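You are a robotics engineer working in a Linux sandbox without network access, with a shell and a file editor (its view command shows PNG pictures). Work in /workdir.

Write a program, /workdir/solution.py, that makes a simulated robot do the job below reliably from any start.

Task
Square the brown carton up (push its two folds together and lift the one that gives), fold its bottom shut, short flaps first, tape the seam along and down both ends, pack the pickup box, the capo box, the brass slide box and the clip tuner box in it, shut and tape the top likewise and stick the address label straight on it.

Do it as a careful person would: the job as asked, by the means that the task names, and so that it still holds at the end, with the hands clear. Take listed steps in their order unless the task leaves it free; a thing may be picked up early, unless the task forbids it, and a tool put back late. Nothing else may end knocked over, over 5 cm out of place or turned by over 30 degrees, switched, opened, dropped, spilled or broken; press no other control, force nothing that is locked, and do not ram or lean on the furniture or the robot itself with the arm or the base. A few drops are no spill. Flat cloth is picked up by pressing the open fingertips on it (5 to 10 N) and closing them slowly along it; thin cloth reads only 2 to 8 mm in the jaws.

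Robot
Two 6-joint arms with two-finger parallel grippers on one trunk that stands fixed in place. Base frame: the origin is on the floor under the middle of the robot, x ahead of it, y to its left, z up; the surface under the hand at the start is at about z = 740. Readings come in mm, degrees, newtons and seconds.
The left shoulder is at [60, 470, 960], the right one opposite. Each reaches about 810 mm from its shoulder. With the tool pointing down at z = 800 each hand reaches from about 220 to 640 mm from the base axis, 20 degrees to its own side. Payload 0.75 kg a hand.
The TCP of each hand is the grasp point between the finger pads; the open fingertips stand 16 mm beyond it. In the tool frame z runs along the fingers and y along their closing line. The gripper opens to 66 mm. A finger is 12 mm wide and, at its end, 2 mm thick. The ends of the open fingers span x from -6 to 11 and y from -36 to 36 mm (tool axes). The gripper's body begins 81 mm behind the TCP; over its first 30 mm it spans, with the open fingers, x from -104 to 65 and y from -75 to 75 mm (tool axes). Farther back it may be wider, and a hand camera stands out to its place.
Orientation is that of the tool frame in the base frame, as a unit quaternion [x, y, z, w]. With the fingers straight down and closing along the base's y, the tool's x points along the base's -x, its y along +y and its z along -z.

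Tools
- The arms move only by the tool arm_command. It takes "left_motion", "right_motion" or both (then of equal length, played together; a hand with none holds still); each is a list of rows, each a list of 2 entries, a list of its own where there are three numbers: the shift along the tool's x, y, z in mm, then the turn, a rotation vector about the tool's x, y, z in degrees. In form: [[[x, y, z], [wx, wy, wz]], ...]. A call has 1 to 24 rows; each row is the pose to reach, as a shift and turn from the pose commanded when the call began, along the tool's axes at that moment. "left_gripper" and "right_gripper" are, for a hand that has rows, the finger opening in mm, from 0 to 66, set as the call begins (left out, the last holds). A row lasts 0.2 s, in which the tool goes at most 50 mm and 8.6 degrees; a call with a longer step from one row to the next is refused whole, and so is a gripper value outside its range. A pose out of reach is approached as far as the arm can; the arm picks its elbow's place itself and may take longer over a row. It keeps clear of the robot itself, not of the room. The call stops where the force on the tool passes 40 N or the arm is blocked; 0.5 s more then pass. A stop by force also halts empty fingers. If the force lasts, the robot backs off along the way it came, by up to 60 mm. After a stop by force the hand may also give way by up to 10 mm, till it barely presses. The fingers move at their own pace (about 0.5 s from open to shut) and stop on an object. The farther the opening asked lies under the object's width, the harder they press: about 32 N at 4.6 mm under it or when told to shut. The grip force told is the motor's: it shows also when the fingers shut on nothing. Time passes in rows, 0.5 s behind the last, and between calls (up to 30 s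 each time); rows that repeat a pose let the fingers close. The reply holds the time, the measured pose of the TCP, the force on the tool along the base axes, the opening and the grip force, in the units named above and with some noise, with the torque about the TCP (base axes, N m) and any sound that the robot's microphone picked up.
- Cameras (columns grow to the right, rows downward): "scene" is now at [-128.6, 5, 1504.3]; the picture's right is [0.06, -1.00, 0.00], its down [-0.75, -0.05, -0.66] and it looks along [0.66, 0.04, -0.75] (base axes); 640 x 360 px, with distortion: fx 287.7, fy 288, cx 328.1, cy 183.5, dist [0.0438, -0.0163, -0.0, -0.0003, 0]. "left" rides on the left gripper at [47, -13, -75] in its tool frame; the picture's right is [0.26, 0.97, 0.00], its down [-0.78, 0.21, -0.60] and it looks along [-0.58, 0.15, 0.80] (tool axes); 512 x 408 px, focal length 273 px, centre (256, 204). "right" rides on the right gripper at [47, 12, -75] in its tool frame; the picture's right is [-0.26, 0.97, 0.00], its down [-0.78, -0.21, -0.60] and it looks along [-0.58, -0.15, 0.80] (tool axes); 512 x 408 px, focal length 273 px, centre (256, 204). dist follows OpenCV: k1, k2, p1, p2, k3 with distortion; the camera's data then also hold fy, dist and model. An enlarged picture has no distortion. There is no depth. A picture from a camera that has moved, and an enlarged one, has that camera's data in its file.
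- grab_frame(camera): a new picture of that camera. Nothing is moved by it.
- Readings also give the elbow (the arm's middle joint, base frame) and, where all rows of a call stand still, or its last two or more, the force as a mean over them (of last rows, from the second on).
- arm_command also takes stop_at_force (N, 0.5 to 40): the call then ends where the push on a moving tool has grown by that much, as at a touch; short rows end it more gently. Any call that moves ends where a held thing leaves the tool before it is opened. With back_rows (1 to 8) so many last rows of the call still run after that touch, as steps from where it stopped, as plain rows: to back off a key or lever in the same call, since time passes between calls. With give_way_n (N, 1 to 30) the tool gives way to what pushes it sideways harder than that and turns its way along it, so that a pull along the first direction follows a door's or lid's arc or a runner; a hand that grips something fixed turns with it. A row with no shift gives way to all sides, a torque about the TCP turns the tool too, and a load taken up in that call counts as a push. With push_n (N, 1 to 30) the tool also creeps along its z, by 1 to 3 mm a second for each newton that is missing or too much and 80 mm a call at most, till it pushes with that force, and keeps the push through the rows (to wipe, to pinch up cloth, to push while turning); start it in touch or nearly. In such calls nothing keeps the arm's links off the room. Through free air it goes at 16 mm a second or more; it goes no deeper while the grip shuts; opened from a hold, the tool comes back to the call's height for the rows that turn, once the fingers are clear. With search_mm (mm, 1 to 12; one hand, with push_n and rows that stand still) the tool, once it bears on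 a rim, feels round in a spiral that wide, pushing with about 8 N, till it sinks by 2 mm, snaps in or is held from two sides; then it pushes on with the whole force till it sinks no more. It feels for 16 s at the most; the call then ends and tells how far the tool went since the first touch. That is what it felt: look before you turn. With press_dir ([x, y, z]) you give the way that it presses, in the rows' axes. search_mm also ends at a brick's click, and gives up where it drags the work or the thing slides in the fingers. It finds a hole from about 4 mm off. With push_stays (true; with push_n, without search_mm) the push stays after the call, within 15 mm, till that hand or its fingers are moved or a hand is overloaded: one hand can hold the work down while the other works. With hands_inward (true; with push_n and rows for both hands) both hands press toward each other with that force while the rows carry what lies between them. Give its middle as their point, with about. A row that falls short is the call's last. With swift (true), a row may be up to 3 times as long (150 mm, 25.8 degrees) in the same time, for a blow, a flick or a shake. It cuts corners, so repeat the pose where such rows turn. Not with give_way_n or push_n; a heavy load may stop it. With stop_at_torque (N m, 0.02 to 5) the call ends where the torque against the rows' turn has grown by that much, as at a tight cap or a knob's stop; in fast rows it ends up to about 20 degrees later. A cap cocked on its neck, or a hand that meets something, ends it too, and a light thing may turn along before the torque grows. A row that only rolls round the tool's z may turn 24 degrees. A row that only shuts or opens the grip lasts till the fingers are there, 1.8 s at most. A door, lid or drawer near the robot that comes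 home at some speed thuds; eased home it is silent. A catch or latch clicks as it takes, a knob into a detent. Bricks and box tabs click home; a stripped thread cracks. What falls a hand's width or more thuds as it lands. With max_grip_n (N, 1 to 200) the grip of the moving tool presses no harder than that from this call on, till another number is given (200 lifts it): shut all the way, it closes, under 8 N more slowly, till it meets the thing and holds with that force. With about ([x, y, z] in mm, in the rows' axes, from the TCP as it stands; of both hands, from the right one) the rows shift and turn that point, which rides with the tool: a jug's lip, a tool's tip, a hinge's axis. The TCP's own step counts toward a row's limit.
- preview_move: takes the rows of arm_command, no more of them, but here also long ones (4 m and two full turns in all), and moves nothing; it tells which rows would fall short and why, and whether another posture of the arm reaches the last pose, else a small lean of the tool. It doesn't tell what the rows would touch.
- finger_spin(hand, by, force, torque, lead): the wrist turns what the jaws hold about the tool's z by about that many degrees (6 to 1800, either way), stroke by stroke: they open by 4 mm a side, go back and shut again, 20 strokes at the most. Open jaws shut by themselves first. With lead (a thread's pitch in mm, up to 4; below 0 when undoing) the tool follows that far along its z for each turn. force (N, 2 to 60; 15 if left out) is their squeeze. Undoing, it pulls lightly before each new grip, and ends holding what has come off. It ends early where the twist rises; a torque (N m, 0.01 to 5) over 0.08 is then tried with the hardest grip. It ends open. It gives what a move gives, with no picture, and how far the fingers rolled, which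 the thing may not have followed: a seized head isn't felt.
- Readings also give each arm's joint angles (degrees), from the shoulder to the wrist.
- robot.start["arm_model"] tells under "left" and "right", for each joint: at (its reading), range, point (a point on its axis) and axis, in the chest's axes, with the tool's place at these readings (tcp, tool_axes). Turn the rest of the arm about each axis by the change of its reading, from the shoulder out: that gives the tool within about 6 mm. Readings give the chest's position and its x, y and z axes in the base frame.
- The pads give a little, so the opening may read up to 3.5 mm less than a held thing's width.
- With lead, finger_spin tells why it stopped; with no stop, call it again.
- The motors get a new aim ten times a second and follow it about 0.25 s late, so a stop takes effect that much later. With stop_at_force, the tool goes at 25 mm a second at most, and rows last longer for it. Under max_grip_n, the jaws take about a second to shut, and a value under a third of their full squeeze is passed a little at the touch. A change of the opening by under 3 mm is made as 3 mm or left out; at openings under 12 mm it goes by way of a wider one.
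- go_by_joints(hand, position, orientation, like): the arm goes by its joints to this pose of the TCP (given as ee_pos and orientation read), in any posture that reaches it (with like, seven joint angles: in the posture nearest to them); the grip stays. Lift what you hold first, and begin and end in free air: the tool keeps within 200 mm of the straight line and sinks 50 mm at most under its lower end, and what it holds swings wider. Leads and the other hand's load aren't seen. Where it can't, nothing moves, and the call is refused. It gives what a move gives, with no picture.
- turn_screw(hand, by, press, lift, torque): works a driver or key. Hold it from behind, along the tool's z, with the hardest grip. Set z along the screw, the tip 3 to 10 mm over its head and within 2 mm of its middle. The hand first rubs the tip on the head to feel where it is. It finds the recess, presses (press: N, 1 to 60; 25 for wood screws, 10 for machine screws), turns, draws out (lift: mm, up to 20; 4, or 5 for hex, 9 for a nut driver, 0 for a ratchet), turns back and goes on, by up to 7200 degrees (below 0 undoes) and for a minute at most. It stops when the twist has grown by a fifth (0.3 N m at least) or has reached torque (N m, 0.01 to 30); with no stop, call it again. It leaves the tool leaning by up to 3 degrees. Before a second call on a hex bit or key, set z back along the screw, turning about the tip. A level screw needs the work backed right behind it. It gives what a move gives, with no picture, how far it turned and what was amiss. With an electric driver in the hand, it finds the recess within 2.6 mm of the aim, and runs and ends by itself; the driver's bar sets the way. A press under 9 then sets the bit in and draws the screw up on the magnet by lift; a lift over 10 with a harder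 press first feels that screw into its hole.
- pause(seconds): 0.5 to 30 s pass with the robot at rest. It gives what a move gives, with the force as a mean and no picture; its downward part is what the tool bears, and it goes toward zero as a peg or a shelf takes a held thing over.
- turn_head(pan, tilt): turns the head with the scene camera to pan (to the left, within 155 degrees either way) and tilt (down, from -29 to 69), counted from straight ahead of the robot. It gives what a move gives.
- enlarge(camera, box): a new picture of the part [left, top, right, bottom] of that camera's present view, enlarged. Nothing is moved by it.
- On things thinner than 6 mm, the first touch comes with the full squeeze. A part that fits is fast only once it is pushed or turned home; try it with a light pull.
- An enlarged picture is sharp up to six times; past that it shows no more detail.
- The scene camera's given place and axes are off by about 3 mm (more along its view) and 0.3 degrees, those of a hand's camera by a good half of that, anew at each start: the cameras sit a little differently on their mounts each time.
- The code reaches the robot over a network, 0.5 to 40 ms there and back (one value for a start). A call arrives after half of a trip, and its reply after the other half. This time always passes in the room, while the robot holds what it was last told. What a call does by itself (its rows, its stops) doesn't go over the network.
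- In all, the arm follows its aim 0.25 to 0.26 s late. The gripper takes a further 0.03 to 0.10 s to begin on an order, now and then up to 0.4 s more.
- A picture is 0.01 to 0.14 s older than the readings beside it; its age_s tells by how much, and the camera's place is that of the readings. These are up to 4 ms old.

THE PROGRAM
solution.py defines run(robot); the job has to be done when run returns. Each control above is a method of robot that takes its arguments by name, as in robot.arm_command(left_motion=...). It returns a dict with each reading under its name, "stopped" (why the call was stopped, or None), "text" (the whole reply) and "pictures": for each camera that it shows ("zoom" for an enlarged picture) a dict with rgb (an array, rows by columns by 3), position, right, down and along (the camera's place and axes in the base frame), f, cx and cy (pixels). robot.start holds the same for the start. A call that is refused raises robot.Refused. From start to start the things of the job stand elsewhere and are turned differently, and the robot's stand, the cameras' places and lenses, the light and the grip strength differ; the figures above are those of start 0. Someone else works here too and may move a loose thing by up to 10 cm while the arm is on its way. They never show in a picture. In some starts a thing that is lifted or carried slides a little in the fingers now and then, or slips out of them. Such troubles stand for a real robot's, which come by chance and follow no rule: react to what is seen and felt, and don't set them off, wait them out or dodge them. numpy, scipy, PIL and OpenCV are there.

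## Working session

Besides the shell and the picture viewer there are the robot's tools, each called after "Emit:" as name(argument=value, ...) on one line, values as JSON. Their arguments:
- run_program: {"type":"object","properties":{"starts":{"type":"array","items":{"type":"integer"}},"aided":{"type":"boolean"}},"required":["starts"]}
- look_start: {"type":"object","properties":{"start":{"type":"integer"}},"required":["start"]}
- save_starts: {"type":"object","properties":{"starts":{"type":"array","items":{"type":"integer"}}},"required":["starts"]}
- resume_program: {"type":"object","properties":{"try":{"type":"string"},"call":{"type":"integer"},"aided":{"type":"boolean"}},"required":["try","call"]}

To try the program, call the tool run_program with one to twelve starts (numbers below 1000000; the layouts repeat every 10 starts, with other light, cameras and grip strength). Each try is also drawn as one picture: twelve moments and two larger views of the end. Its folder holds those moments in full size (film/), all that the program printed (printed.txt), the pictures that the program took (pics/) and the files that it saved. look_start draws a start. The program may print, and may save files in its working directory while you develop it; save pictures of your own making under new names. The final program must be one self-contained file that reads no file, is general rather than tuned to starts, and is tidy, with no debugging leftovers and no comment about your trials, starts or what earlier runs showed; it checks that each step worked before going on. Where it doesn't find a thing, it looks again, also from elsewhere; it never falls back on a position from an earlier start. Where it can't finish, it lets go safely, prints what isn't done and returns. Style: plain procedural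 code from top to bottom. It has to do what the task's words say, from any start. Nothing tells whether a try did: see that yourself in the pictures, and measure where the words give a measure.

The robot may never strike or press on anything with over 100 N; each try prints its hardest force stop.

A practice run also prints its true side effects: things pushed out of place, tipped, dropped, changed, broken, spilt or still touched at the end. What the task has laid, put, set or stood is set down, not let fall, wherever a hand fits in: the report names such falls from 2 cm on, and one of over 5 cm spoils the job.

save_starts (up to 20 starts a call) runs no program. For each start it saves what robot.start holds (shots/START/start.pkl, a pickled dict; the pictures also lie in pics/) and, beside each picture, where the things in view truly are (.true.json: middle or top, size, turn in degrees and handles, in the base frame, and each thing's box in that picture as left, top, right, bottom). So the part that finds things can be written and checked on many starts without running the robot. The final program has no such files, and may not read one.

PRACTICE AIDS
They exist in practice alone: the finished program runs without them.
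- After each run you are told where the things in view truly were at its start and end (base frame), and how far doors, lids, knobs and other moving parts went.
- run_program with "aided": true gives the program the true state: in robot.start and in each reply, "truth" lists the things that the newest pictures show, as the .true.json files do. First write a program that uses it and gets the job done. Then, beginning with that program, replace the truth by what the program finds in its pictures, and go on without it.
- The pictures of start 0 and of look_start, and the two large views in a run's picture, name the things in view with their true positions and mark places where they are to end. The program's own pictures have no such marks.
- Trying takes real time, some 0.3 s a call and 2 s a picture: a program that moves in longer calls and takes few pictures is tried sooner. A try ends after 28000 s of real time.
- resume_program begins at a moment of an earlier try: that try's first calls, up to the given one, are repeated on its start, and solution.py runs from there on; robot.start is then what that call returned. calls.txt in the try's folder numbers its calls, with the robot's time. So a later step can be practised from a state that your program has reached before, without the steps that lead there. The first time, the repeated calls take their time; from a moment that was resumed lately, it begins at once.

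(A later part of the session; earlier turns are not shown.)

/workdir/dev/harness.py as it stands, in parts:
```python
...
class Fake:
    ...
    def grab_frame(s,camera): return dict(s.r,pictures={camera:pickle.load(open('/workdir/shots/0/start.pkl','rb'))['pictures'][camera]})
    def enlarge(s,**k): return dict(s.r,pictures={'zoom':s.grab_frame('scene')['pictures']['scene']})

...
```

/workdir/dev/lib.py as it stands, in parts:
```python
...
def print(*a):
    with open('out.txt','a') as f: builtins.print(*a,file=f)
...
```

Emit:
run_program(starts=[710,711,712,713,714,715,716,717,718,719], aided=false)

```text
start 710: the program ran to its end; ended at 1326 s after 635 calls; force stops 0; side effects: none; picture: runs/152_start710/film.png
truly, at the start (base frame, mm): pickup box middle [623.0, 274.0, 758.0], turned -42.0 degrees; brown carton inside top [408.0, 81.0, 828.0], turned -81.0 degrees; capo box middle [549.0, -303.0, 753.0], turned 35.0 degrees; brass slide box middle [366.0, 305.0, 757.0], turned -17.0 degrees; clip tuner box middle [388.0, -270.0, 755.0], turned 7.0 degrees; address label middle [460.0, 448.0, 815.0], turned -105.0 degrees; brown carton back bottom flap middle [385.0, -94.0, 752.0], turned to 0.0 degrees (shut 90.0, open 0.0); brown carton back wall middle [477.0, -80.0, 752.0], turned to 178.0 degrees (shut 90.0, open 0.0); brown carton front bottom flap middle [359.0, 74.0, 742.0], turned to 0.0 degrees (shut 90.0, open 0.0); brown carton left bottom flap middle [358.0, 109.0, 749.0], turned to 0.0 degrees (shut 90.0, open 0.0); brown carton left wall middle [447.0, 122.0, 749.0], turned to 2.0 degrees (shut 90.0, open 0.0); brown carton back top flap middle [570.0, -66.0, 752.0], turned to 0.0 degrees (shut 90.0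, open 0.0); brown carton left top flap middle [536.0, 136.0, 749.0], turned to 0.0 degrees (shut 90.0, open 0.0); brown carton front top flap middle [545.0, 102.0, 742.0], turned to 0.0 degrees (shut 90.0, open 0.0); label feeder middle [485.0, 441.0, 777.0], turned -105.0 degrees; carton leaflet middle [753.0, -105.0, 873.0], turned -92.0 degrees
truly, at the end (base frame, mm): brown carton middle [449.0, 13.0, 792.0], turned -37.0 degrees; brass slide box middle [361.0, -29.0, 790.0], turned 143.0 degrees; address label middle [419.0, -24.0, 845.0], turned -127.0 degrees; label feeder middle [485.0, 441.0, 777.0], turned -105.0 degrees; red tape gun middle [515.0, -438.0, 769.0], turned 8.0 degrees
truly, parts that move: brown carton back bottom flap turns from 90 (shut) to 0 (open) degrees: 0 at the start, -1.5 to 90.3 on the way, 90 at the end; brown carton back wall turns from 90 (shut) to 0 (open) degrees: 178 at the start, 45 to 178 on the way, 90.5 at the end; brown carton front bottom flap turns from 90 (shut) to 0 (open) degrees: 0 at the start, 0 to 90.3 on the way, 90 at the end; brown carton left bottom flap turns from 90 (shut) to 0 (open) degrees: 0 at the start, 0 to 121.6 on the way, 89.7 at the end; brown carton left wall turns from 90 (shut) to 0 (open) degrees: 2 at the start, 2 to 135 on the way, 89.5 at the end; brown carton back top flap turns from 90 (shut) to 0 (open) degrees: 0 at the start, -2.3 to 90.3 on the way, 89.9 at the end; brown carton left top flap turns from 90 (shut) to 0 (open) degrees: 0 at the start, 0 to 105.8 on the way, 90 at the end; brown carton front top flap turns from 90 (shut) to 0 (open) degrees: 0 at the start, -1.4 to 90.3 on the way, 90.2 at the end
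Done: the carton is packed, taped and labelled.

start 711: the program ran to its end; ended at 1414 s after 678 calls; force stops 0; side effects: none; picture: runs/152_start711/film.png
truly, at the start (base frame, mm): brown carton middle [394.0, 128.0, 742.0], turned -119.0 degrees; pickup box middle [364.0, 333.0, 758.0], turned -177.0 degrees; brown carton inside top [355.0, 149.0, 828.0], turned -119.0 degrees; capo box middle [449.0, -220.0, 753.0], turned 6.0 degrees; brass slide box middle [232.0, 295.0, 757.0], turned -11.0 degrees; clip tuner box middle [233.0, -230.0, 755.0], turned -13.0 degrees; address label middle [399.0, 473.0, 815.0], turned -66.0 degrees; label feeder middle [422.0, 483.0, 777.0], turned -66.0 degrees; brown carton back wall middle [313.0, -21.0, 752.0], turned to 178.0 degrees (shut 90.0, open 0.0); brown carton back bottom flap middle [230.0, 24.0, 752.0], turned to 0.0 degrees (shut 90.0, open 0.0); brown carton back top flap middle [395.0, -66.0, 752.0], turned to 0.0 degrees (shut 90.0, open 0.0); brown carton front bottom flap middle [312.0, 173.0, 742.0], turned to 0.0 degrees (shut 90.0, open 0.0); brown carton left wall middle [411.0, 159.0, 749.0], turned to 2.0 degrees (shut 90.0, open 0.0); brown carton left bottom flap middle [332.0, 202.0, 749.0], turned to 0.0 degrees (shut 90.0, open 0.0); brown carton front top flap middle [477.0, 83.0, 742.0], turned to 0.0 degrees (shut 90.0, open 0.0); brown carton left top flap middle [490.0, 116.0, 749.0], turned to 0.0 degrees (shut 90.0, open 0.0)
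truly, at the end (base frame, mm): brown carton middle [445.0, 11.0, 792.0], turned -36.0 degrees; brass slide box middle [432.0, -91.0, 790.0], turned 143.0 degrees; address label middle [425.0, -35.0, 845.0], turned -128.0 degrees; label feeder middle [422.0, 483.0, 777.0], turned -66.0 degrees; red tape gun middle [390.0, -394.0, 769.0], turned -9.0 degrees
truly, parts that move: brown carton back wall turns from 90 (shut) to 0 (open) degrees: 178 at the start, 45 to 178 on the way, 90.5 at the end; brown carton back bottom flap turns from 90 (shut) to 0 (open) degrees: 0 at the start, -1.5 to 90.3 on the way, 90 at the end; brown carton back top flap turns from 90 (shut) to 0 (open) degrees: 0 at the start, -2.4 to 90.3 on the way, 90 at the end; brown carton front bottom flap turns from 90 (shut) to 0 (open) degrees: 0 at the start, 0 to 90.3 on the way, 90 at the end; brown carton left wall turns from 90 (shut) to 0 (open) degrees: 2 at the start, 2 to 135 on the way, 89.5 at the end; brown carton left bottom flap turns from 90 (shut) to 0 (open) degrees: 0 at the start, 0 to 120.2 on the way, 89.7 at the end; brown carton front top flap turns from 90 (shut) to 0 (open) degrees: 0 at the start, -2.3 to 90.3 on the way, 90.2 at the end; brown carton left top flap turns from 90 (shut) to 0 (open) degrees: 0 at the start, 0 to 106.6 on the way, 89.9 at the end
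Done: the carton is packed, taped and labelled.

start 712: the program ran to its end; ended at 1364 s after 646 calls; force stops 0; side effects: none; picture: runs/152_start712/film.png
truly, at the start (base frame, mm): pickup box middle [352.0, 341.0, 758.0], turned -58.0 degrees; brown carton inside top [377.0, 80.0, 828.0], turned -101.0 degrees; capo box middle [453.0, -356.0, 753.0], turned -169.0 degrees; brass slide box middle [680.0, 151.0, 757.0], turned -177.0 degrees; clip tuner box middle [350.0, -270.0, 755.0], turned -77.0 degrees; address label middle [565.0, 333.0, 815.0], turned -66.0 degrees; brown carton back bottom flap middle [297.0, -78.0, 752.0], turned to 0.0 degrees (shut 90.0, open 0.0); brown carton back wall middle [389.0, -96.0, 752.0], turned to 178.0 degrees (shut 90.0, open 0.0); brown carton left bottom flap middle [339.0, 122.0, 749.0], turned to 0.0 degrees (shut 90.0, open 0.0); brown carton left wall middle [427.0, 106.0, 749.0], turned to 2.0 degrees (shut 90.0, open 0.0); brown carton front bottom flap middle [328.0, 89.0, 742.0], turned to 0.0 degrees (shut 90.0, open 0.0); brown carton back top flap middle [481.0, -113.0, 752.0], turned to 0.0 degrees (shut 90.0, open 0.0); brown carton left top flap middle [515.0, 89.0, 749.0], turned to 0.0 degrees (shut 90.0, open 0.0); brown carton front top flap middle [513.0, 54.0, 742.0], turned to 0.0 degrees (shut 90.0, open 0.0); label feeder middle [589.0, 344.0, 777.0], turned -66.0 degrees; carton leaflet middle [734.0, -151.0, 873.0], turned -107.0 degrees
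truly, at the end (base frame, mm): brown carton middle [447.0, 10.0, 792.0], turned -36.0 degrees; brass slide box middle [436.0, -92.0, 790.0], turned 143.0 degrees; address label middle [421.0, -30.0, 846.0], turned -125.0 degrees; red tape gun middle [539.0, -487.0, 769.0], turned -1.0 degrees
truly, parts that move: brown carton back bottom flap turns from 90 (shut) to 0 (open) degrees: 0 at the start, -2 to 90.3 on the way, 90 at the end; brown carton back wall turns from 90 (shut) to 0 (open) degrees: 178 at the start, 45 to 178 on the way, 90.5 at the end; brown carton left bottom flap turns from 90 (shut) to 0 (open) degrees: 0 at the start, 0 to 119.3 on the way, 89.7 at the end; brown carton left wall turns from 90 (shut) to 0 (open) degrees: 2 at the start, 2 to 135 on the way, 89.5 at the end; brown carton front bottom flap turns from 90 (shut) to 0 (open) degrees: 0 at the start, 0 to 90.3 on the way, 90 at the end; brown carton back top flap turns from 90 (shut) to 0 (open) degrees: 0 at the start, -2.9 to 90.3 on the way, 89.9 at the end; brown carton left top flap turns from 90 (shut) to 0 (open) degrees: 0 at the start, 0 to 106.3 on the way, 90 at the end; brown carton front top flap turns from 90 (shut) to 0 (open) degrees: 0 at the start, -1.9 to 90.3 on the way, 90.2 at the end
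Done: the carton is packed, taped and labelled.

start 713: the program ran to its end; ended at 1378 s after 664 calls; force stops 0; side effects: none; picture: runs/152_start713/film.png
truly, at the start (base frame, mm): brown carton middle [440.0, 135.0, 742.0], turned -90.0 degrees; pickup box middle [465.0, 320.0, 758.0], turned -2.0 degrees; brown carton inside top [395.0, 135.0, 828.0], turned -90.0 degrees; capo box middle [465.0, -218.0, 753.0], turned 2.0 degrees; brass slide box middle [353.0, 358.0, 757.0], turned -42.0 degrees; clip tuner box middle [340.0, -225.0, 755.0], turned 4.0 degrees; address label middle [475.0, 440.0, 815.0], turned -90.0 degrees; brown carton back bottom flap middle [346.0, -35.0, 752.0], turned to 0.0 degrees (shut 90.0, open 0.0); brown carton back wall middle [440.0, -35.0, 752.0], turned to 178.0 degrees (shut 90.0, open 0.0); brown carton back top flap middle [534.0, -35.0, 752.0], turned to 0.0 degrees (shut 90.0, open 0.0); label feeder middle [501.0, 440.0, 777.0], turned -90.0 degrees; brown carton front bottom flap middle [346.0, 135.0, 742.0], turned to 0.0 degrees (shut 90.0, open 0.0); brown carton left bottom flap middle [350.0, 170.0, 749.0], turned to 0.0 degrees (shut 90.0, open 0.0); brown carton left wall middle [440.0, 170.0, 749.0], turned to 2.0 degrees (shut 90.0, open 0.0); brown carton front top flap middle [534.0, 135.0, 742.0], turned to 0.0 degrees (shut 90.0, open 0.0); brown carton left top flap middle [530.0, 170.0, 749.0], turned to 0.0 degrees (shut 90.0, open 0.0)
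truly, at the end (base frame, mm): brown carton middle [455.0, 6.0, 792.0], turned -37.0 degrees; brass slide box middle [368.0, -38.0, 800.0], turned -37.0 degrees; address label middle [433.0, -27.0, 845.0], turned -127.0 degrees; label feeder middle [501.0, 440.0, 777.0], turned -90.0 degrees; red tape gun middle [478.0, -346.0, 769.0], turned 9.0 degrees
truly, parts that move: brown carton back bottom flap turns from 90 (shut) to 0 (open) degrees: 0 at the start, -1.5 to 90.3 on the way, 90 at the end; brown carton back wall turns from 90 (shut) to 0 (open) degrees: 178 at the start, 45 to 178 on the way, 90.4 at the end; brown carton back top flap turns from 90 (shut) to 0 (open) degrees: 0 at the start, -2.2 to 90.3 on the way, 89.9 at the end; brown carton front bottom flap turns from 90 (shut) to 0 (open) degrees: 0 at the start, -0.3 to 90.3 on the way, 90 at the end; brown carton left bottom flap turns from 90 (shut) to 0 (open) degrees: 0 at the start, 0 to 117.5 on the way, 89.7 at the end; brown carton left wall turns from 90 (shut) to 0 (open) degrees: 2 at the start, 2 to 135 on the way, 89.6 at the end; brown carton front top flap turns from 90 (shut) to 0 (open) degrees: 0 at the start, -1.7 to 90.3 on the way, 90.2 at the end; brown carton left top flap turns from 90 (shut) to 0 (open) degrees: 0 at the start, 0 to 103.8 on the way, 89.9 at the end
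Done: the carton is packed, taped and labelled.

start 714: the program ran to its end; ended at 1311 s after 625 calls; force stops 0; side effects: none; picture: runs/152_start714/film.png
truly, at the start (base frame, mm): brown carton middle [371.0, 101.0, 742.0], turned -91.0 degrees; pickup box middle [402.0, 328.0, 758.0], turned -13.0 degrees; brown carton inside top [326.0, 102.0, 828.0], turned -91.0 degrees; capo box middle [461.0, -228.0, 753.0], turned 4.0 degrees; brass slide box middle [346.0, 428.0, 757.0], turned 152.0 degrees; clip tuner box middle [343.0, -226.0, 755.0], turned 158.0 degrees; address label middle [558.0, 421.0, 815.0], turned -121.0 degrees; brown carton back wall middle [368.0, -68.0, 752.0], turned to 178.0 degrees (shut 90.0, open 0.0); brown carton back bottom flap middle [274.0, -67.0, 752.0], turned to 0.0 degrees (shut 90.0, open 0.0); brown carton back top flap middle [461.0, -70.0, 752.0], turned to 0.0 degrees (shut 90.0, open 0.0); brown carton front bottom flap middle [277.0, 103.0, 742.0], turned to 0.0 degrees (shut 90.0, open 0.0); brown carton left wall middle [371.0, 137.0, 749.0], turned to 2.0 degrees (shut 90.0, open 0.0); brown carton left bottom flap middle [281.0, 138.0, 749.0], turned to 0.0 degrees (shut 90.0, open 0.0); brown carton front top flap middle [465.0, 100.0, 742.0], turned to 0.0 degrees (shut 90.0, open 0.0); brown carton left top flap middle [461.0, 135.0, 749.0], turned to 0.0 degrees (shut 90.0, open 0.0); label feeder middle [581.0, 408.0, 777.0], turned -121.0 degrees
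truly, at the end (base frame, mm): brown carton middle [451.0, 10.0, 792.0], turned -37.0 degrees; brass slide box middle [439.0, -91.0, 790.0], turned 142.0 degrees; address label middle [426.0, -24.0, 845.0], turned -127.0 degrees; red tape gun middle [499.0, -390.0, 769.0], turned 22.0 degrees
truly, parts that move: brown carton back wall turns from 90 (shut) to 0 (open) degrees: 178 at the start, 45 to 178 on the way, 90.4 at the end; brown carton back bottom flap turns from 90 (shut) to 0 (open) degrees: 0 at the start, -2.1 to 90.3 on the way, 90 at the end; brown carton back top flap turns from 90 (shut) to 0 (open) degrees: 0 at the start, -3.3 to 90.3 on the way, 89.9 at the end; brown carton front bottom flap turns from 90 (shut) to 0 (open) degrees: 0 at the start, 0 to 90.3 on the way, 90 at the end; brown carton left wall turns from 90 (shut) to 0 (open) degrees: 2 at the start, 2 to 135 on the way, 89.6 at the end; brown carton left bottom flap turns from 90 (shut) to 0 (open) degrees: 0 at the start, 0 to 119.9 on the way, 89.7 at the end; brown carton front top flap turns from 90 (shut) to 0 (open) degrees: 0 at the start, -1.8 to 90.3 on the way, 90.2 at the end; brown carton left top flap turns from 90 (shut) to 0 (open) degrees: 0 at the start, 0 to 105.6 on the way, 90 at the end
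Done: the carton is packed, taped and labelled.

start 715: the program ran to its end; ended at 1452 s after 726 calls; force stops 0; side effects: none; picture: runs/152_start715/film.png
truly, at the start (base frame, mm): brown carton middle [490.0, 135.0, 742.0], turned -90.0 degrees; pickup box middle [515.0, 320.0, 758.0], turned -2.0 degrees; brown carton inside top [445.0, 135.0, 828.0], turned -90.0 degrees; capo box middle [515.0, -218.0, 753.0], turned 2.0 degrees; brass slide box middle [379.0, 356.0, 757.0], turned -10.0 degrees; clip tuner box middle [390.0, -225.0, 755.0], turned 4.0 degrees; address label middle [525.0, 440.0, 815.0], turned -90.0 degrees; brown carton back bottom flap middle [396.0, -35.0, 752.0], turned to 0.0 degrees (shut 90.0, open 0.0); label feeder middle [551.0, 440.0, 777.0], turned -90.0 degrees; brown carton front bottom flap middle [396.0, 135.0, 742.0], turned to 0.0 degrees (shut 90.0, open 0.0); brown carton back wall middle [490.0, -35.0, 752.0], turned to 178.0 degrees (shut 90.0, open 0.0); brown carton left bottom flap middle [400.0, 170.0, 749.0], turned to 0.0 degrees (shut 90.0, open 0.0); brown carton left wall middle [490.0, 170.0, 749.0], turned to 2.0 degrees (shut 90.0, open 0.0); brown carton back top flap middle [584.0, -35.0, 752.0], turned to 0.0 degrees (shut 90.0, open 0.0); brown carton left top flap middle [580.0, 170.0, 749.0], turned to 0.0 degrees (shut 90.0, open 0.0); brown carton front top flap middle [584.0, 135.0, 742.0], turned to 0.0 degrees (shut 90.0, open 0.0)
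truly, at the end (base frame, mm): brown carton middle [444.0, 15.0, 792.0], turned -35.0 degrees; brass slide box middle [436.0, -88.0, 790.0], turned -36.0 degrees; address label middle [420.0, -24.0, 845.0], turned -126.0 degrees; label feeder middle [551.0, 440.0, 777.0], turned -90.0 degrees
truly, parts that move: brown carton back bottom flap turns from 90 (shut) to 0 (open) degrees: 0 at the start, -2 to 90.3 on the way, 90 at the end; brown carton front bottom flap turns from 90 (shut) to 0 (open) degrees: 0 at the start, 0 to 90.3 on the way, 90 at the end; brown carton back wall turns from 90 (shut) to 0 (open) degrees: 178 at the start, 45 to 178 on the way, 90.5 at the end; brown carton left bottom flap turns from 90 (shut) to 0 (open) degrees: 0 at the start, 0 to 120.5 on the way, 89.7 at the end; brown carton left wall turns from 90 (shut) to 0 (open) degrees: 2 at the start, 2 to 135 on the way, 89.5 at the end; brown carton back top flap turns from 90 (shut) to 0 (open) degrees: 0 at the start, -2.7 to 90.3 on the way, 89.9 at the end; brown carton left top flap turns from 90 (shut) to 0 (open) degrees: 0 at the start, 0 to 106.1 on the way, 90 at the end; brown carton front top flap turns from 90 (shut) to 0 (open) degrees: 0 at the start, -1.7 to 90.3 on the way, 90.3 at the end
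Done: the carton is packed, taped and labelled.

start 716: the program ran to its end; ended at 1370 s after 639 calls; force stops 0; side effects: none; picture: runs/152_start716/film.png
truly, at the start (base frame, mm): pickup box middle [508.0, 316.0, 758.0], turned 30.0 degrees; brown carton inside top [432.0, 107.0, 828.0], turned -96.0 degrees; capo box middle [403.0, -223.0, 753.0], turned -11.0 degrees; brass slide box middle [394.0, 286.0, 757.0], turned -25.0 degrees; clip tuner box middle [306.0, -239.0, 755.0], turned -98.0 degrees; address label middle [440.0, 471.0, 815.0], turned -74.0 degrees; brown carton back bottom flap middle [366.0, -57.0, 752.0], turned to 0.0 degrees (shut 90.0, open 0.0); brown carton left bottom flap middle [390.0, 147.0, 749.0], turned to 0.0 degrees (shut 90.0, open 0.0); brown carton front bottom flap middle [383.0, 112.0, 742.0], turned to 0.0 degrees (shut 90.0, open 0.0); brown carton left wall middle [480.0, 137.0, 749.0], turned to 2.0 degrees (shut 90.0, open 0.0); brown carton back wall middle [459.0, -67.0, 752.0], turned to 178.0 degrees (shut 90.0, open 0.0); label feeder middle [465.0, 478.0, 777.0], turned -74.0 degrees; brown carton left top flap middle [569.0, 128.0, 749.0], turned to 0.0 degrees (shut 90.0, open 0.0); brown carton back top flap middle [552.0, -76.0, 752.0], turned to 0.0 degrees (shut 90.0, open 0.0); brown carton front top flap middle [570.0, 93.0, 742.0], turned to 0.0 degrees (shut 90.0, open 0.0)
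truly, at the end (base frame, mm): brown carton middle [448.0, 8.0, 792.0], turned -38.0 degrees; brass slide box middle [435.0, -94.0, 790.0], turned -38.0 degrees; clip tuner box middle [352.0, -34.0, 798.0], turned 143.0 degrees; address label middle [425.0, -30.0, 845.0], turned -127.0 degrees; label feeder middle [465.0, 478.0, 777.0], turned -74.0 degrees
truly, parts that move: brown carton back bottom flap turns from 90 (shut) to 0 (open) degrees: 0 at the start, -2.2 to 90.3 on the way, 90 at the end; brown carton left bottom flap turns from 90 (shut) to 0 (open) degrees: 0 at the start, 0 to 118.8 on the way, 89.7 at the end; brown carton front bottom flap turns from 90 (shut) to 0 (open) degrees: 0 at the start, 0 to 90.3 on the way, 90 at the end; brown carton left wall turns from 90 (shut) to 0 (open) degrees: 2 at the start, 2 to 135 on the way, 89.7 at the end; brown carton back wall turns from 90 (shut) to 0 (open) degrees: 178 at the start, 45 to 178 on the way, 90.3 at the end; brown carton left top flap turns from 90 (shut) to 0 (open) degrees: 0 at the start, 0 to 105.4 on the way, 90 at the end; brown carton back top flap turns from 90 (shut) to 0 (open) degrees: 0 at the start, -2.4 to 90.3 on the way, 89.9 at the end; brown carton front top flap turns from 90 (shut) to 0 (open) degrees: 0 at the start, -1.6 to 90.3 on the way, 90.2 at the end
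Done: the carton is packed, taped and labelled.

start 717: the program ran to its end; ended at 1432 s after 705 calls; force stops 0; side effects: none; picture: runs/152_start717/film.png
truly, at the start (base frame, mm): brown carton middle [390.0, 135.0, 742.0], turned -90.0 degrees; pickup box middle [314.0, 406.0, 758.0], turned -5.0 degrees; brown carton inside top [345.0, 135.0, 828.0], turned -90.0 degrees; capo box middle [415.0, -218.0, 753.0], turned 2.0 degrees; brass slide box middle [384.0, 296.0, 757.0], turned 150.0 degrees; clip tuner box middle [290.0, -225.0, 755.0], turned 4.0 degrees; address label middle [425.0, 440.0, 815.0], turned -90.0 degrees; brown carton back bottom flap middle [296.0, -35.0, 752.0], turned to 0.0 degrees (shut 90.0, open 0.0); brown carton back wall middle [390.0, -35.0, 752.0], turned to 178.0 degrees (shut 90.0, open 0.0); brown carton front bottom flap middle [296.0, 135.0, 742.0], turned to 0.0 degrees (shut 90.0, open 0.0); brown carton left bottom flap middle [300.0, 170.0, 749.0], turned to 0.0 degrees (shut 90.0, open 0.0); brown carton left wall middle [390.0, 170.0, 749.0], turned to 2.0 degrees (shut 90.0, open 0.0); brown carton back top flap middle [484.0, -35.0, 752.0], turned to 0.0 degrees (shut 90.0, open 0.0); brown carton front top flap middle [484.0, 135.0, 742.0], turned to 0.0 degrees (shut 90.0, open 0.0); brown carton left top flap middle [480.0, 170.0, 749.0], turned to 0.0 degrees (shut 90.0, open 0.0); label feeder middle [451.0, 440.0, 777.0], turned -90.0 degrees
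truly, at the end (base frame, mm): brown carton middle [452.0, 15.0, 792.0], turned -36.0 degrees; brass slide box middle [439.0, -82.0, 790.0], turned -36.0 degrees; address label middle [430.0, -20.0, 845.0], turned -126.0 degrees; label feeder middle [451.0, 440.0, 777.0], turned -90.0 degrees; red tape gun middle [425.0, -341.0, 769.0], turned 10.0 degrees
truly, parts that move: brown carton back bottom flap turns from 90 (shut) to 0 (open) degrees: 0 at the start, -2.3 to 90.3 on the way, 90 at the end; brown carton back wall turns from 90 (shut) to 0 (open) degrees: 178 at the start, 45 to 178 on the way, 90.4 at the end; brown carton front bottom flap turns from 90 (shut) to 0 (open) degrees: 0 at the start, 0 to 90.3 on the way, 90 at the end; brown carton left bottom flap turns from 90 (shut) to 0 (open) degrees: 0 at the start, 0 to 119.4 on the way, 89.7 at the end; brown carton left wall turns from 90 (shut) to 0 (open) degrees: 2 at the start, 2 to 135 on the way, 89.6 at the end; brown carton back top flap turns from 90 (shut) to 0 (open) degrees: 0 at the start, -3.7 to 90.3 on the way, 89.9 at the end; brown carton front top flap turns from 90 (shut) to 0 (open) degrees: 0 at the start, -1.2 to 90.3 on the way, 90.2 at the end; brown carton left top flap turns from 90 (shut) to 0 (open) degrees: 0 at the start, 0 to 105.9 on the way, 90 at the end
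Done: the carton is packed, taped and labelled.

start 718: the program ran to its end; ended at 1471 s after 709 calls; force stops 1, the hardest at 40 N; side effects: none; picture: runs/152_start718/film.png
truly, at the start (base frame, mm): brown carton middle [340.0, 135.0, 742.0], turned -90.0 degrees; pickup box middle [365.0, 320.0, 758.0], turned -2.0 degrees; brown carton inside top [295.0, 135.0, 828.0], turned -90.0 degrees; capo box middle [365.0, -218.0, 753.0], turned 2.0 degrees; brass slide box middle [241.0, 356.0, 757.0], turned -155.0 degrees; clip tuner box middle [240.0, -225.0, 755.0], turned 4.0 degrees; address label middle [375.0, 440.0, 815.0], turned -90.0 degrees; brown carton back wall middle [340.0, -35.0, 752.0], turned to 178.0 degrees (shut 90.0, open 0.0); brown carton back top flap middle [434.0, -35.0, 752.0], turned to 0.0 degrees (shut 90.0, open 0.0); brown carton back bottom flap middle [246.0, -35.0, 752.0], turned to 0.0 degrees (shut 90.0, open 0.0); brown carton front top flap middle [434.0, 135.0, 742.0], turned to 0.0 degrees (shut 90.0, open 0.0); brown carton left wall middle [340.0, 170.0, 749.0], turned to 2.0 degrees (shut 90.0, open 0.0); brown carton front bottom flap middle [246.0, 135.0, 742.0], turned to 0.0 degrees (shut 90.0, open 0.0); brown carton left top flap middle [430.0, 170.0, 749.0], turned to 0.0 degrees (shut 90.0, open 0.0); brown carton left bottom flap middle [250.0, 170.0, 749.0], turned to 0.0 degrees (shut 90.0, open 0.0); label feeder middle [401.0, 440.0, 777.0], turned -90.0 degrees
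truly, at the end (base frame, mm): brown carton middle [445.0, 11.0, 792.0], turned -36.0 degrees; brass slide box middle [430.0, -91.0, 790.0], turned 143.0 degrees; address label middle [424.0, -30.0, 845.0], turned -127.0 degrees; label feeder middle [401.0, 440.0, 777.0], turned -90.0 degrees; red tape gun middle [359.0, -349.0, 769.0], turned 9.0 degrees
truly, parts that move: brown carton back wall turns from 90 (shut) to 0 (open) degrees: 178 at the start, 45 to 178 on the way, 90.6 at the end; brown carton back top flap turns from 90 (shut) to 0 (open) degrees: 0 at the start, -3.6 to 90.3 on the way, 89.9 at the end; brown carton back bottom flap turns from 90 (shut) to 0 (open) degrees: 0 at the start, -2 to 90.3 on the way, 90 at the end; brown carton front top flap turns from 90 (shut) to 0 (open) degrees: 0 at the start, -1.9 to 90.3 on the way, 90.2 at the end; brown carton left wall turns from 90 (shut) to 0 (open) degrees: 2 at the start, 2 to 135 on the way, 89.4 at the end; brown carton front bottom flap turns from 90 (shut) to 0 (open) degrees: 0 at the start, 0 to 90.3 on the way, 90 at the end; brown carton left top flap turns from 90 (shut) to 0 (open) degrees: 0 at the start, 0 to 105.1 on the way, 90 at the end; brown carton left bottom flap turns from 90 (shut) to 0 (open) degrees: 0 at the start, 0 to 120.4 on the way, 89.7 at the end
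Done: the carton is packed, taped and labelled.

start 719: the program ran to its end; ended at 1377 s after 664 calls; force stops 0; side effects: none; picture: runs/152_start719/film.png
truly, at the start (base frame, mm): brown carton middle [427.0, 97.0, 742.0], turned -91.0 degrees; pickup box middle [424.0, 334.0, 758.0], turned 10.0 degrees; brown carton inside top [382.0, 97.0, 828.0], turned -91.0 degrees; capo box middle [505.0, -228.0, 753.0], turned 5.0 degrees; brass slide box middle [318.0, 352.0, 757.0], turned 159.0 degrees; clip tuner box middle [310.0, -243.0, 755.0], turned -8.0 degrees; address label middle [582.0, 398.0, 815.0], turned -91.0 degrees; label feeder middle [608.0, 397.0, 777.0], turned -91.0 degrees; brown carton back bottom flap middle [331.0, -72.0, 752.0], turned to 0.0 degrees (shut 90.0, open 0.0); brown carton back wall middle [425.0, -73.0, 752.0], turned to 178.0 degrees (shut 90.0, open 0.0); brown carton left wall middle [427.0, 132.0, 749.0], turned to 2.0 degrees (shut 90.0, open 0.0); brown carton left top flap middle [517.0, 131.0, 749.0], turned to 0.0 degrees (shut 90.0, open 0.0); brown carton front bottom flap middle [333.0, 98.0, 742.0], turned to 0.0 degrees (shut 90.0, open 0.0); brown carton left bottom flap middle [337.0, 133.0, 749.0], turned to 0.0 degrees (shut 90.0, open 0.0); brown carton front top flap middle [520.0, 96.0, 742.0], turned to 0.0 degrees (shut 90.0, open 0.0); brown carton back top flap middle [519.0, -74.0, 752.0], turned to 0.0 degrees (shut 90.0, open 0.0)
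truly, at the end (base frame, mm): brown carton middle [459.0, 9.0, 792.0], turned -37.0 degrees; brass slide box middle [444.0, -91.0, 790.0], turned 143.0 degrees; address label middle [432.0, -28.0, 845.0], turned -127.0 degrees
truly, parts that move: brown carton back bottom flap turns from 90 (shut) to 0 (open) degrees: 0 at the start, -2 to 90.3 on the way, 90 at the end; brown carton back wall turns from 90 (shut) to 0 (open) degrees: 178 at the start, 45 to 178 on the way, 90.6 at the end; brown carton left wall turns from 90 (shut) to 0 (open) degrees: 2 at the start, 2 to 135 on the way, 89.4 at the end; brown carton left top flap turns from 90 (shut) to 0 (open) degrees: 0 at the start, 0 to 105.2 on the way, 89.9 at the end; brown carton front bottom flap turns from 90 (shut) to 0 (open) degrees: 0 at the start, 0 to 90.3 on the way, 90 at the end; brown carton left bottom flap turns from 90 (shut) to 0 (open) degrees: 0 at the start, 0 to 119.3 on the way, 89.7 at the end; brown carton front top flap turns from 90 (shut) to 0 (open) degrees: 0 at the start, -1.1 to 90.3 on the way, 90.2 at the end; brown carton back top flap turns from 90 (shut) to 0 (open) degrees: 0 at the start, -2.5 to 90.3 on the way, 89.9 at the end
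Done: the carton is packed, taped and labelled.
```

```bash
cd /workdir; cmp solution.py tmp/solution_v6.py && cmp solution.py runs/152_start710/solution.py && echo "solution.py is the tested file"; cat runs/152_start71*/printed.txt | sort | uniq -c; python3 - <<'E'
from PIL import Image
import glob
sh=Image.new('RGB',(400*4,300*3))
for i,s in enumerate(range(710,720)):
    im=Image.open(sorted(glob.glob(f'runs/152_start{s}/film/11*'))[0])
    sh.paste(im.crop((240,130,480,310)).resize((400,300),Image.LANCZOS),((i%4)*400,(i//4)*300))
sh.save('tmp/a.png')
E
echo "718 re-anchorings:"; grep go_by runs/152_start718/calls.txt | awk '{printf "%s:%s ",$1,$2}'; echo; echo "708 re-anchorings:"; grep go_by runs/147_start708/calls.txt | awk '{printf "%s:%s ",$1,$2}'; echo; ls runs/152_start718/film
```

```text
solution.py is the tested file
     10 Done: the carton is packed, taped and labelled.
718 re-anchorings:
1:0.8 2:1.6 64:107.0 73:122.5 82:138.3 91:154.1 169:244.6 171:249.9 
708 re-anchorings:
1:0.7 2:1.4 63:104.3 72:119.5 81:134.8 90:150.2 
00_0s.png
01_51s.png
02_93s.png
03_153s.png
04_245s.png
05_341s.png
06_530s.png
07_694s.png
08_857s.png
09_1064s.png
10_1245s.png
11_1471s.png
```

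View /workdir/tmp/a.png

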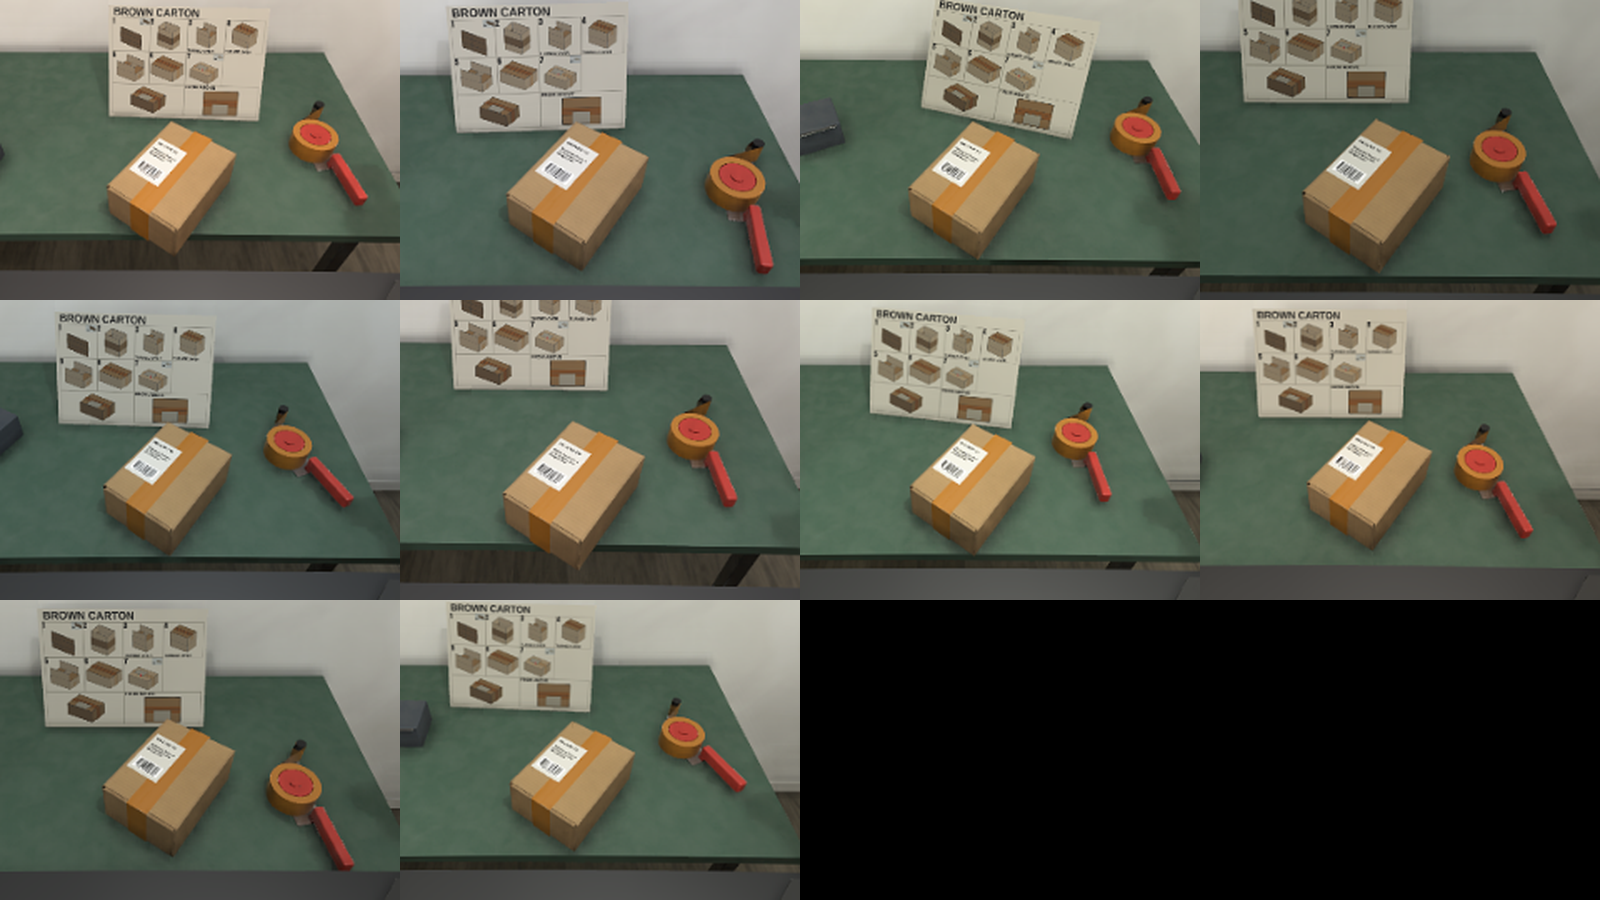

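```bash
cd /workdir; for d in runs/152_start71*; do echo "${d#*start}: $(grep go_by $d/calls.txt | tail -n +7 | awk '{printf "%s:%ss ",$1,$2}')"; done; sed -n 156,174p runs/152_start718/calls.txt | awk '{printf "%s:%s:%s ",$1,$2,substr($4,1,5)}'; echo
cat > solution.py <<'E'
def run(robot):
    s = robot.start
    print({k: s[k] for k in ("time_s", "left_ee_pos", "left_finger_gap", "right_ee_pos", "right_finger_gap", "stopped")})
    robot.enlarge(camera="scene", box=[130, 110, 520, 329])
    robot.grab_frame(camera="left")
    robot.grab_frame(camera="right")
E
```

```text
710: 
711: 658:1368.9s 
712: 
713: 
714: 
715: 163:244.2s 165:247.4s 
716: 
717: 424:839.0s 437:860.2s 
718: 169:244.6s 171:249.9s 
719: 
156:226.1:grab_ 157:227.5:arm_c 158:228.6:arm_c 159:230.2:arm_c 160:231.7:arm_c 161:235.5:arm_c 162:236.9:arm_c 163:237.6:arm_c 164:238.4:arm_c 165:239.3:arm_c 166:240.5:arm_c 167:242.5:arm_c 168:243.8:arm_c 169:244.6:go_by 170:249.1:arm_c 171:249.9:go_by 172:250.6:arm_c 173:250.7:enlar 174:250.7:enlar 
```

Emit:
resume_program(try="152_start718", call=168, aided=true)

```text
start 718: the program ran to its end; ended at 244 s after 3 calls; force stops 1, the hardest at 40 N; side effects: none; picture: runs/153_start718/film.png
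truly, at the start (base frame, mm): brown carton middle [340.0, 135.0, 742.0], turned -90.0 degrees; pickup box middle [365.0, 320.0, 758.0], turned -2.0 degrees; brown carton inside top [295.0, 135.0, 828.0], turned -90.0 degrees; capo box middle [365.0, -218.0, 753.0], turned 2.0 degrees; brass slide box middle [241.0, 356.0, 757.0], turned -155.0 degrees; clip tuner box middle [240.0, -225.0, 755.0], turned 4.0 degrees; address label middle [375.0, 440.0, 815.0], turned -90.0 degrees; brown carton back wall middle [340.0, -35.0, 752.0], turned to 178.0 degrees (shut 90.0, open 0.0); brown carton back top flap middle [434.0, -35.0, 752.0], turned to 0.0 degrees (shut 90.0, open 0.0); brown carton back bottom flap middle [246.0, -35.0, 752.0], turned to 0.0 degrees (shut 90.0, open 0.0); brown carton front top flap middle [434.0, 135.0, 742.0], turned to 0.0 degrees (shut 90.0, open 0.0); brown carton left wall middle [340.0, 170.0, 749.0], turned to 2.0 degrees (shut 90.0, open 0.0); brown carton front bottom flap middle [246.0, 135.0, 742.0], turned to 0.0 degrees (shut 90.0, open 0.0); brown carton left top flap middle [430.0, 170.0, 749.0], turned to 0.0 degrees (shut 90.0, open 0.0); brown carton left bottom flap middle [250.0, 170.0, 749.0], turned to 0.0 degrees (shut 90.0, open 0.0); label feeder middle [401.0, 440.0, 777.0], turned -90.0 degrees
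truly, at the end (base frame, mm): pickup box middle [439.0, 319.0, 758.0], turned 0.0 degrees; brown carton inside top [295.0, 135.0, 828.0], turned -90.0 degrees; capo box middle [556.0, -286.0, 753.0], turned 0.0 degrees; brass slide box middle [255.0, 419.0, 757.0], turned -89.0 degrees; clip tuner box middle [240.0, -225.0, 755.0], turned 4.0 degrees; address label middle [375.0, 440.0, 815.0], turned -90.0 degrees; label feeder middle [401.0, 440.0, 777.0], turned -90.0 degrees; brown carton left bottom flap middle [250.0, 170.0, 749.0], turned to 0.0 degrees (shut 90.0, open 0.0); brown carton left wall middle [340.0, 170.0, 749.0], turned to 2.0 degrees (shut 90.0, open 0.0); brown carton front bottom flap middle [246.0, 135.0, 742.0], turned to 0.0 degrees (shut 90.0, open 0.0); brown carton left top flap middle [430.0, 170.0, 749.0], turned to 0.0 degrees (shut 90.0, open 0.0); brown carton front top flap middle [434.0, 135.0, 742.0], turned to 0.0 degrees (shut 90.0, open 0.0); red tape gun middle [364.0, -356.0, 769.0], turned 10.0 degrees
truly, parts that move: brown carton back wall turns from 90 (shut) to 0 (open) degrees: 178 at the start, 178 to 178 on the way, 178 at the end; brown carton back top flap turns from 90 (shut) to 0 (open) degrees: 0 at the start, 0 to 0 on the way, 0 at the end; brown carton back bottom flap turns from 90 (shut) to 0 (open) degrees: 0 at the start, 0 to 0 on the way, 0 at the end; brown carton front top flap turns from 90 (shut) to 0 (open) degrees: 0 at the start, 0 to 0 on the way, 0 at the end; brown carton left wall turns from 90 (shut) to 0 (open) degrees: 2 at the start, 2 to 2 on the way, 2 at the end; brown carton front bottom flap turns from 90 (shut) to 0 (open) degrees: 0 at the start, 0 to 0 on the way, 0 at the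 end; brown carton left top flap turns from 90 (shut) to 0 (open) degrees: 0 at the start, 0 to 0 on the way, 0 at the end; brown carton left bottom flap turns from 90 (shut) to 0 (open) degrees: 0 at the start, 0 to 0 on the way, 0 at the end
{'time_s': 243.8, 'left_ee_pos': [256.5, 418.0, 826.8], 'left_finger_gap': 44.2, 'right_ee_pos': [266.2, -493.6, 1102.7], 'right_finger_gap': 60.1, 'stopped': None}
```

```bash
cd /workdir; cp tmp/solution_v6.py solution.py; ls runs/153_start718/pics
```

```text
198_zoom.json
198_zoom.png
199_left.json
199_left.png
201_right.json
201_right.png
```

```bash
cd /workdir; for x in "711 648 662" "715 150 167" "717 414 438"; do set -- $x; echo "$1: $(sed -n $2,$3p runs/152_start$1/calls.txt | awk '{printf "%s:%s:%s ",$1,$2,substr($4,1,3)}')"; done
cat > solution.py <<'E'
def run(robot):
    s = robot.start
    print({k: s[k] for k in ("time_s", "left_ee_pos", "left_finger_gap", "right_ee_pos", "right_finger_gap", "stopped")})
    print([(k, s[k]) for k in s if "reach" in k or k == "heard"])
E
```

```text
711: 648:1345.1:enl 649:1348.0:arm 650:1352.9:arm 651:1354.6:arm 652:1354.6:enl 653:1356.2:arm 654:1360.7:arm 655:1363.6:arm 656:1365.1:arm 657:1368.2:arm 658:1368.9:go_ 659:1372.8:arm 660:1373.9:arm 661:1374.7:arm 662:1379.1:arm 
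715: 150:230.2:enl 151:230.7:enl 152:233.3:arm 153:234.0:arm 154:235.1:pau 155:235.1:gra 156:236.1:arm 157:237.1:pau 158:237.2:gra 159:238.5:arm 160:239.7:arm 161:241.2:arm 162:243.4:arm 163:244.2:go_ 164:246.7:arm 165:247.4:go_ 166:248.3:arm 167:248.3:enl 
717: 414:828.7:pau 415:828.8:gra 416:829.8:arm 417:830.8:pau 418:830.8:gra 419:832.2:arm 420:833.3:arm 421:834.9:arm 422:836.4:arm 423:838.3:arm 424:839.0:go_ 425:844.4:arm 426:845.8:arm 427:851.2:arm 428:853.9:arm 429:855.0:pau 430:855.0:gra 431:856.2:arm 432:857.2:pau 433:857.2:gra 434:858.4:arm 435:859.4:pau 436:859.5:gra 437:860.2:go_ 438:861.0:arm 
```

Emit:
resume_program(try="152_start718", call=166, aided=true)

```text
start 718: the program ran to its end; ended at 241 s after 0 calls; force stops 1, the hardest at 40 N; side effects: parcel slide is still touched; picture: runs/154_start718/film.png
truly, at the start (base frame, mm): brown carton middle [340.0, 135.0, 742.0], turned -90.0 degrees; pickup box middle [365.0, 320.0, 758.0], turned -2.0 degrees; brown carton inside top [295.0, 135.0, 828.0], turned -90.0 degrees; capo box middle [365.0, -218.0, 753.0], turned 2.0 degrees; brass slide box middle [241.0, 356.0, 757.0], turned -155.0 degrees; clip tuner box middle [240.0, -225.0, 755.0], turned 4.0 degrees; address label middle [375.0, 440.0, 815.0], turned -90.0 degrees; brown carton back wall middle [340.0, -35.0, 752.0], turned to 178.0 degrees (shut 90.0, open 0.0); brown carton back top flap middle [434.0, -35.0, 752.0], turned to 0.0 degrees (shut 90.0, open 0.0); brown carton back bottom flap middle [246.0, -35.0, 752.0], turned to 0.0 degrees (shut 90.0, open 0.0); brown carton front top flap middle [434.0, 135.0, 742.0], turned to 0.0 degrees (shut 90.0, open 0.0); brown carton left wall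 middle [340.0, 170.0, 749.0], turned to 2.0 degrees (shut 90.0, open 0.0); brown carton front bottom flap middle [246.0, 135.0, 742.0], turned to 0.0 degrees (shut 90.0, open 0.0); brown carton left top flap middle [430.0, 170.0, 749.0], turned to 0.0 degrees (shut 90.0, open 0.0); brown carton left bottom flap middle [250.0, 170.0, 749.0], turned to 0.0 degrees (shut 90.0, open 0.0); label feeder middle [401.0, 440.0, 777.0], turned -90.0 degrees
truly, at the end (base frame, mm): brown carton middle [340.0, 135.0, 742.0], turned -90.0 degrees; pickup box middle [439.0, 319.0, 758.0], turned 0.0 degrees; brown carton inside top [295.0, 135.0, 828.0], turned -90.0 degrees; capo box middle [556.0, -286.0, 753.0], turned 0.0 degrees; brass slide box middle [255.0, 419.0, 757.0], turned -89.0 degrees; clip tuner box middle [240.0, -225.0, 755.0], turned 4.0 degrees; address label middle [375.0, 440.0, 815.0], turned -90.0 degrees; label feeder middle [401.0, 440.0, 777.0], turned -90.0 degrees; brown carton left bottom flap middle [250.0, 170.0, 749.0], turned to 0.0 degrees (shut 90.0, open 0.0); brown carton left wall middle [340.0, 170.0, 749.0], turned to 2.0 degrees (shut 90.0, open 0.0); brown carton front bottom flap middle [246.0, 135.0, 742.0], turned to 0.0 degrees (shut 90.0, open 0.0); brown carton left top flap middle [430.0, 170.0, 749.0], turned to 0.0 degrees (shut 90.0, open 0.0); brown carton front top flap middle [434.0, 135.0, 742.0], turned to 0.0 degrees (shut 90.0, open 0.0); red tape gun middle [364.0, -356.0, 769.0], turned 10.0 degrees
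truly, parts that move: brown carton back wall turns from 90 (shut) to 0 (open) degrees: 178 at the start, 178 to 178 on the way, 178 at the end; brown carton back top flap turns from 90 (shut) to 0 (open) degrees: 0 at the start, 0 to 0 on the way, 0 at the end; brown carton back bottom flap turns from 90 (shut) to 0 (open) degrees: 0 at the start, 0 to 0 on the way, 0 at the end; brown carton front top flap turns from 90 (shut) to 0 (open) degrees: 0 at the start, 0 to 0 on the way, 0 at the end; brown carton left wall turns from 90 (shut) to 0 (open) degrees: 2 at the start, 2 to 2 on the way, 2 at the end; brown carton front bottom flap turns from 90 (shut) to 0 (open) degrees: 0 at the start, 0 to 0 on the way, 0 at the end; brown carton left top flap turns from 90 (shut) to 0 (open) degrees: 0 at the start, 0 to 0 on the way, 0 at the end; brown carton left bottom flap turns from 90 (shut) to 0 (open) degrees: 0 at the start, 0 to 0 on the way, 0 at the end
{'time_s': 240.5, 'left_ee_pos': [254.9, 419.6, 770.0], 'left_finger_gap': 33.2, 'right_ee_pos': [266.2, -493.7, 1102.9], 'right_finger_gap': 60.1, 'stopped': 'stopped in row 1 (left hand): the force on the tool passed its limit at 40 N (the readings are from after the stop); the commanded pose is now the measured one'}
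[]
```

Emit:
resume_program(try="152_start715", call=162, aided=true)

```text
start 715: the program ran to its end; ended at 243 s after 0 calls; force stops 0; side effects: brass slide box was let fall 3 cm into its place; picture: runs/155_start715/film.png
truly, at the start (base frame, mm): brown carton middle [490.0, 135.0, 742.0], turned -90.0 degrees; pickup box middle [515.0, 320.0, 758.0], turned -2.0 degrees; brown carton inside top [445.0, 135.0, 828.0], turned -90.0 degrees; capo box middle [515.0, -218.0, 753.0], turned 2.0 degrees; brass slide box middle [379.0, 356.0, 757.0], turned -10.0 degrees; clip tuner box middle [390.0, -225.0, 755.0], turned 4.0 degrees; address label middle [525.0, 440.0, 815.0], turned -90.0 degrees; brown carton back bottom flap middle [396.0, -35.0, 752.0], turned to 0.0 degrees (shut 90.0, open 0.0); label feeder middle [551.0, 440.0, 777.0], turned -90.0 degrees; brown carton front bottom flap middle [396.0, 135.0, 742.0], turned to 0.0 degrees (shut 90.0, open 0.0); brown carton back wall middle [490.0, -35.0, 752.0], turned to 178.0 degrees (shut 90.0, open 0.0); brown carton left bottom flap middle [400.0, 170.0, 749.0], turned to 0.0 degrees (shut 90.0, open 0.0); brown carton left wall middle [490.0, 170.0, 749.0], turned to 2.0 degrees (shut 90.0, open 0.0); brown carton back top flap middle [584.0, -35.0, 752.0], turned to 0.0 degrees (shut 90.0, open 0.0); brown carton left top flap middle [580.0, 170.0, 749.0], turned to 0.0 degrees (shut 90.0, open 0.0); brown carton front top flap middle [584.0, 135.0, 742.0], turned to 0.0 degrees (shut 90.0, open 0.0)
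truly, at the end (base frame, mm): brown carton middle [490.0, 135.0, 742.0], turned -90.0 degrees; pickup box middle [572.0, 324.0, 758.0], turned -180.0 degrees; brown carton inside top [445.0, 135.0, 828.0], turned -90.0 degrees; capo box middle [401.0, -317.0, 753.0], turned 1.0 degrees; brass slide box middle [378.0, 355.0, 757.0], turned -5.0 degrees; clip tuner box middle [390.0, -225.0, 755.0], turned 4.0 degrees; address label middle [525.0, 440.0, 815.0], turned -90.0 degrees; label feeder middle [551.0, 440.0, 777.0], turned -90.0 degrees; brown carton left bottom flap middle [400.0, 170.0, 749.0], turned to 0.0 degrees (shut 90.0, open 0.0); brown carton left wall middle [490.0, 170.0, 749.0], turned to 2.0 degrees (shut 90.0, open 0.0); brown carton front bottom flap middle [396.0, 135.0, 742.0], turned to 0.0 degrees (shut 90.0, open 0.0); brown carton left top flap middle [580.0, 170.0, 749.0], turned to 0.0 degrees (shut 90.0, open 0.0); brown carton front top flap middle [584.0, 135.0, 742.0], turned to 0.0 degrees (shut 90.0, open 0.0); brown carton back bottom flap middle [396.0, -35.0, 752.0], turned to 0.0 degrees (shut 90.0, open 0.0); brown carton back wall middle [490.0, -35.0, 752.0], turned to 178.0 degrees (shut 90.0, open 0.0); brown carton right bottom flap middle [400.0, -70.0, 745.0], turned to -0.0 degrees (shut 90.0, open 0.0)
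truly, parts that move: brown carton back bottom flap turns from 90 (shut) to 0 (open) degrees: 0 at the start, 0 to 0 on the way, 0 at the end; brown carton front bottom flap turns from 90 (shut) to 0 (open) degrees: 0 at the start, 0 to 0 on the way, 0 at the end; brown carton back wall turns from 90 (shut) to 0 (open) degrees: 178 at the start, 178 to 178 on the way, 178 at the end; brown carton left bottom flap turns from 90 (shut) to 0 (open) degrees: 0 at the start, 0 to 0 on the way, 0 at the end; brown carton left wall turns from 90 (shut) to 0 (open) degrees: 2 at the start, 2 to 2 on the way, 2 at the end; brown carton back top flap turns from 90 (shut) to 0 (open) degrees: 0 at the start, 0 to 0 on the way, 0 at the end; brown carton left top flap turns from 90 (shut) to 0 (open) degrees: 0 at the start, 0 to 0 on the way, 0 at the end; brown carton front top flap turns from 90 (shut) to 0 (open) degrees: 0 at the start, 0 to 0 on the way, 0 at the end
{'time_s': 243.4, 'left_ee_pos': [381.9, 356.2, 818.6], 'left_finger_gap': 0.0, 'right_ee_pos': [273.5, -495.8, 1102.8], 'right_finger_gap': 60.1, 'stopped': 'stopped in row 5 (left hand): the held thing left the tool; the commanded pose is now the measured one'}
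[]
```

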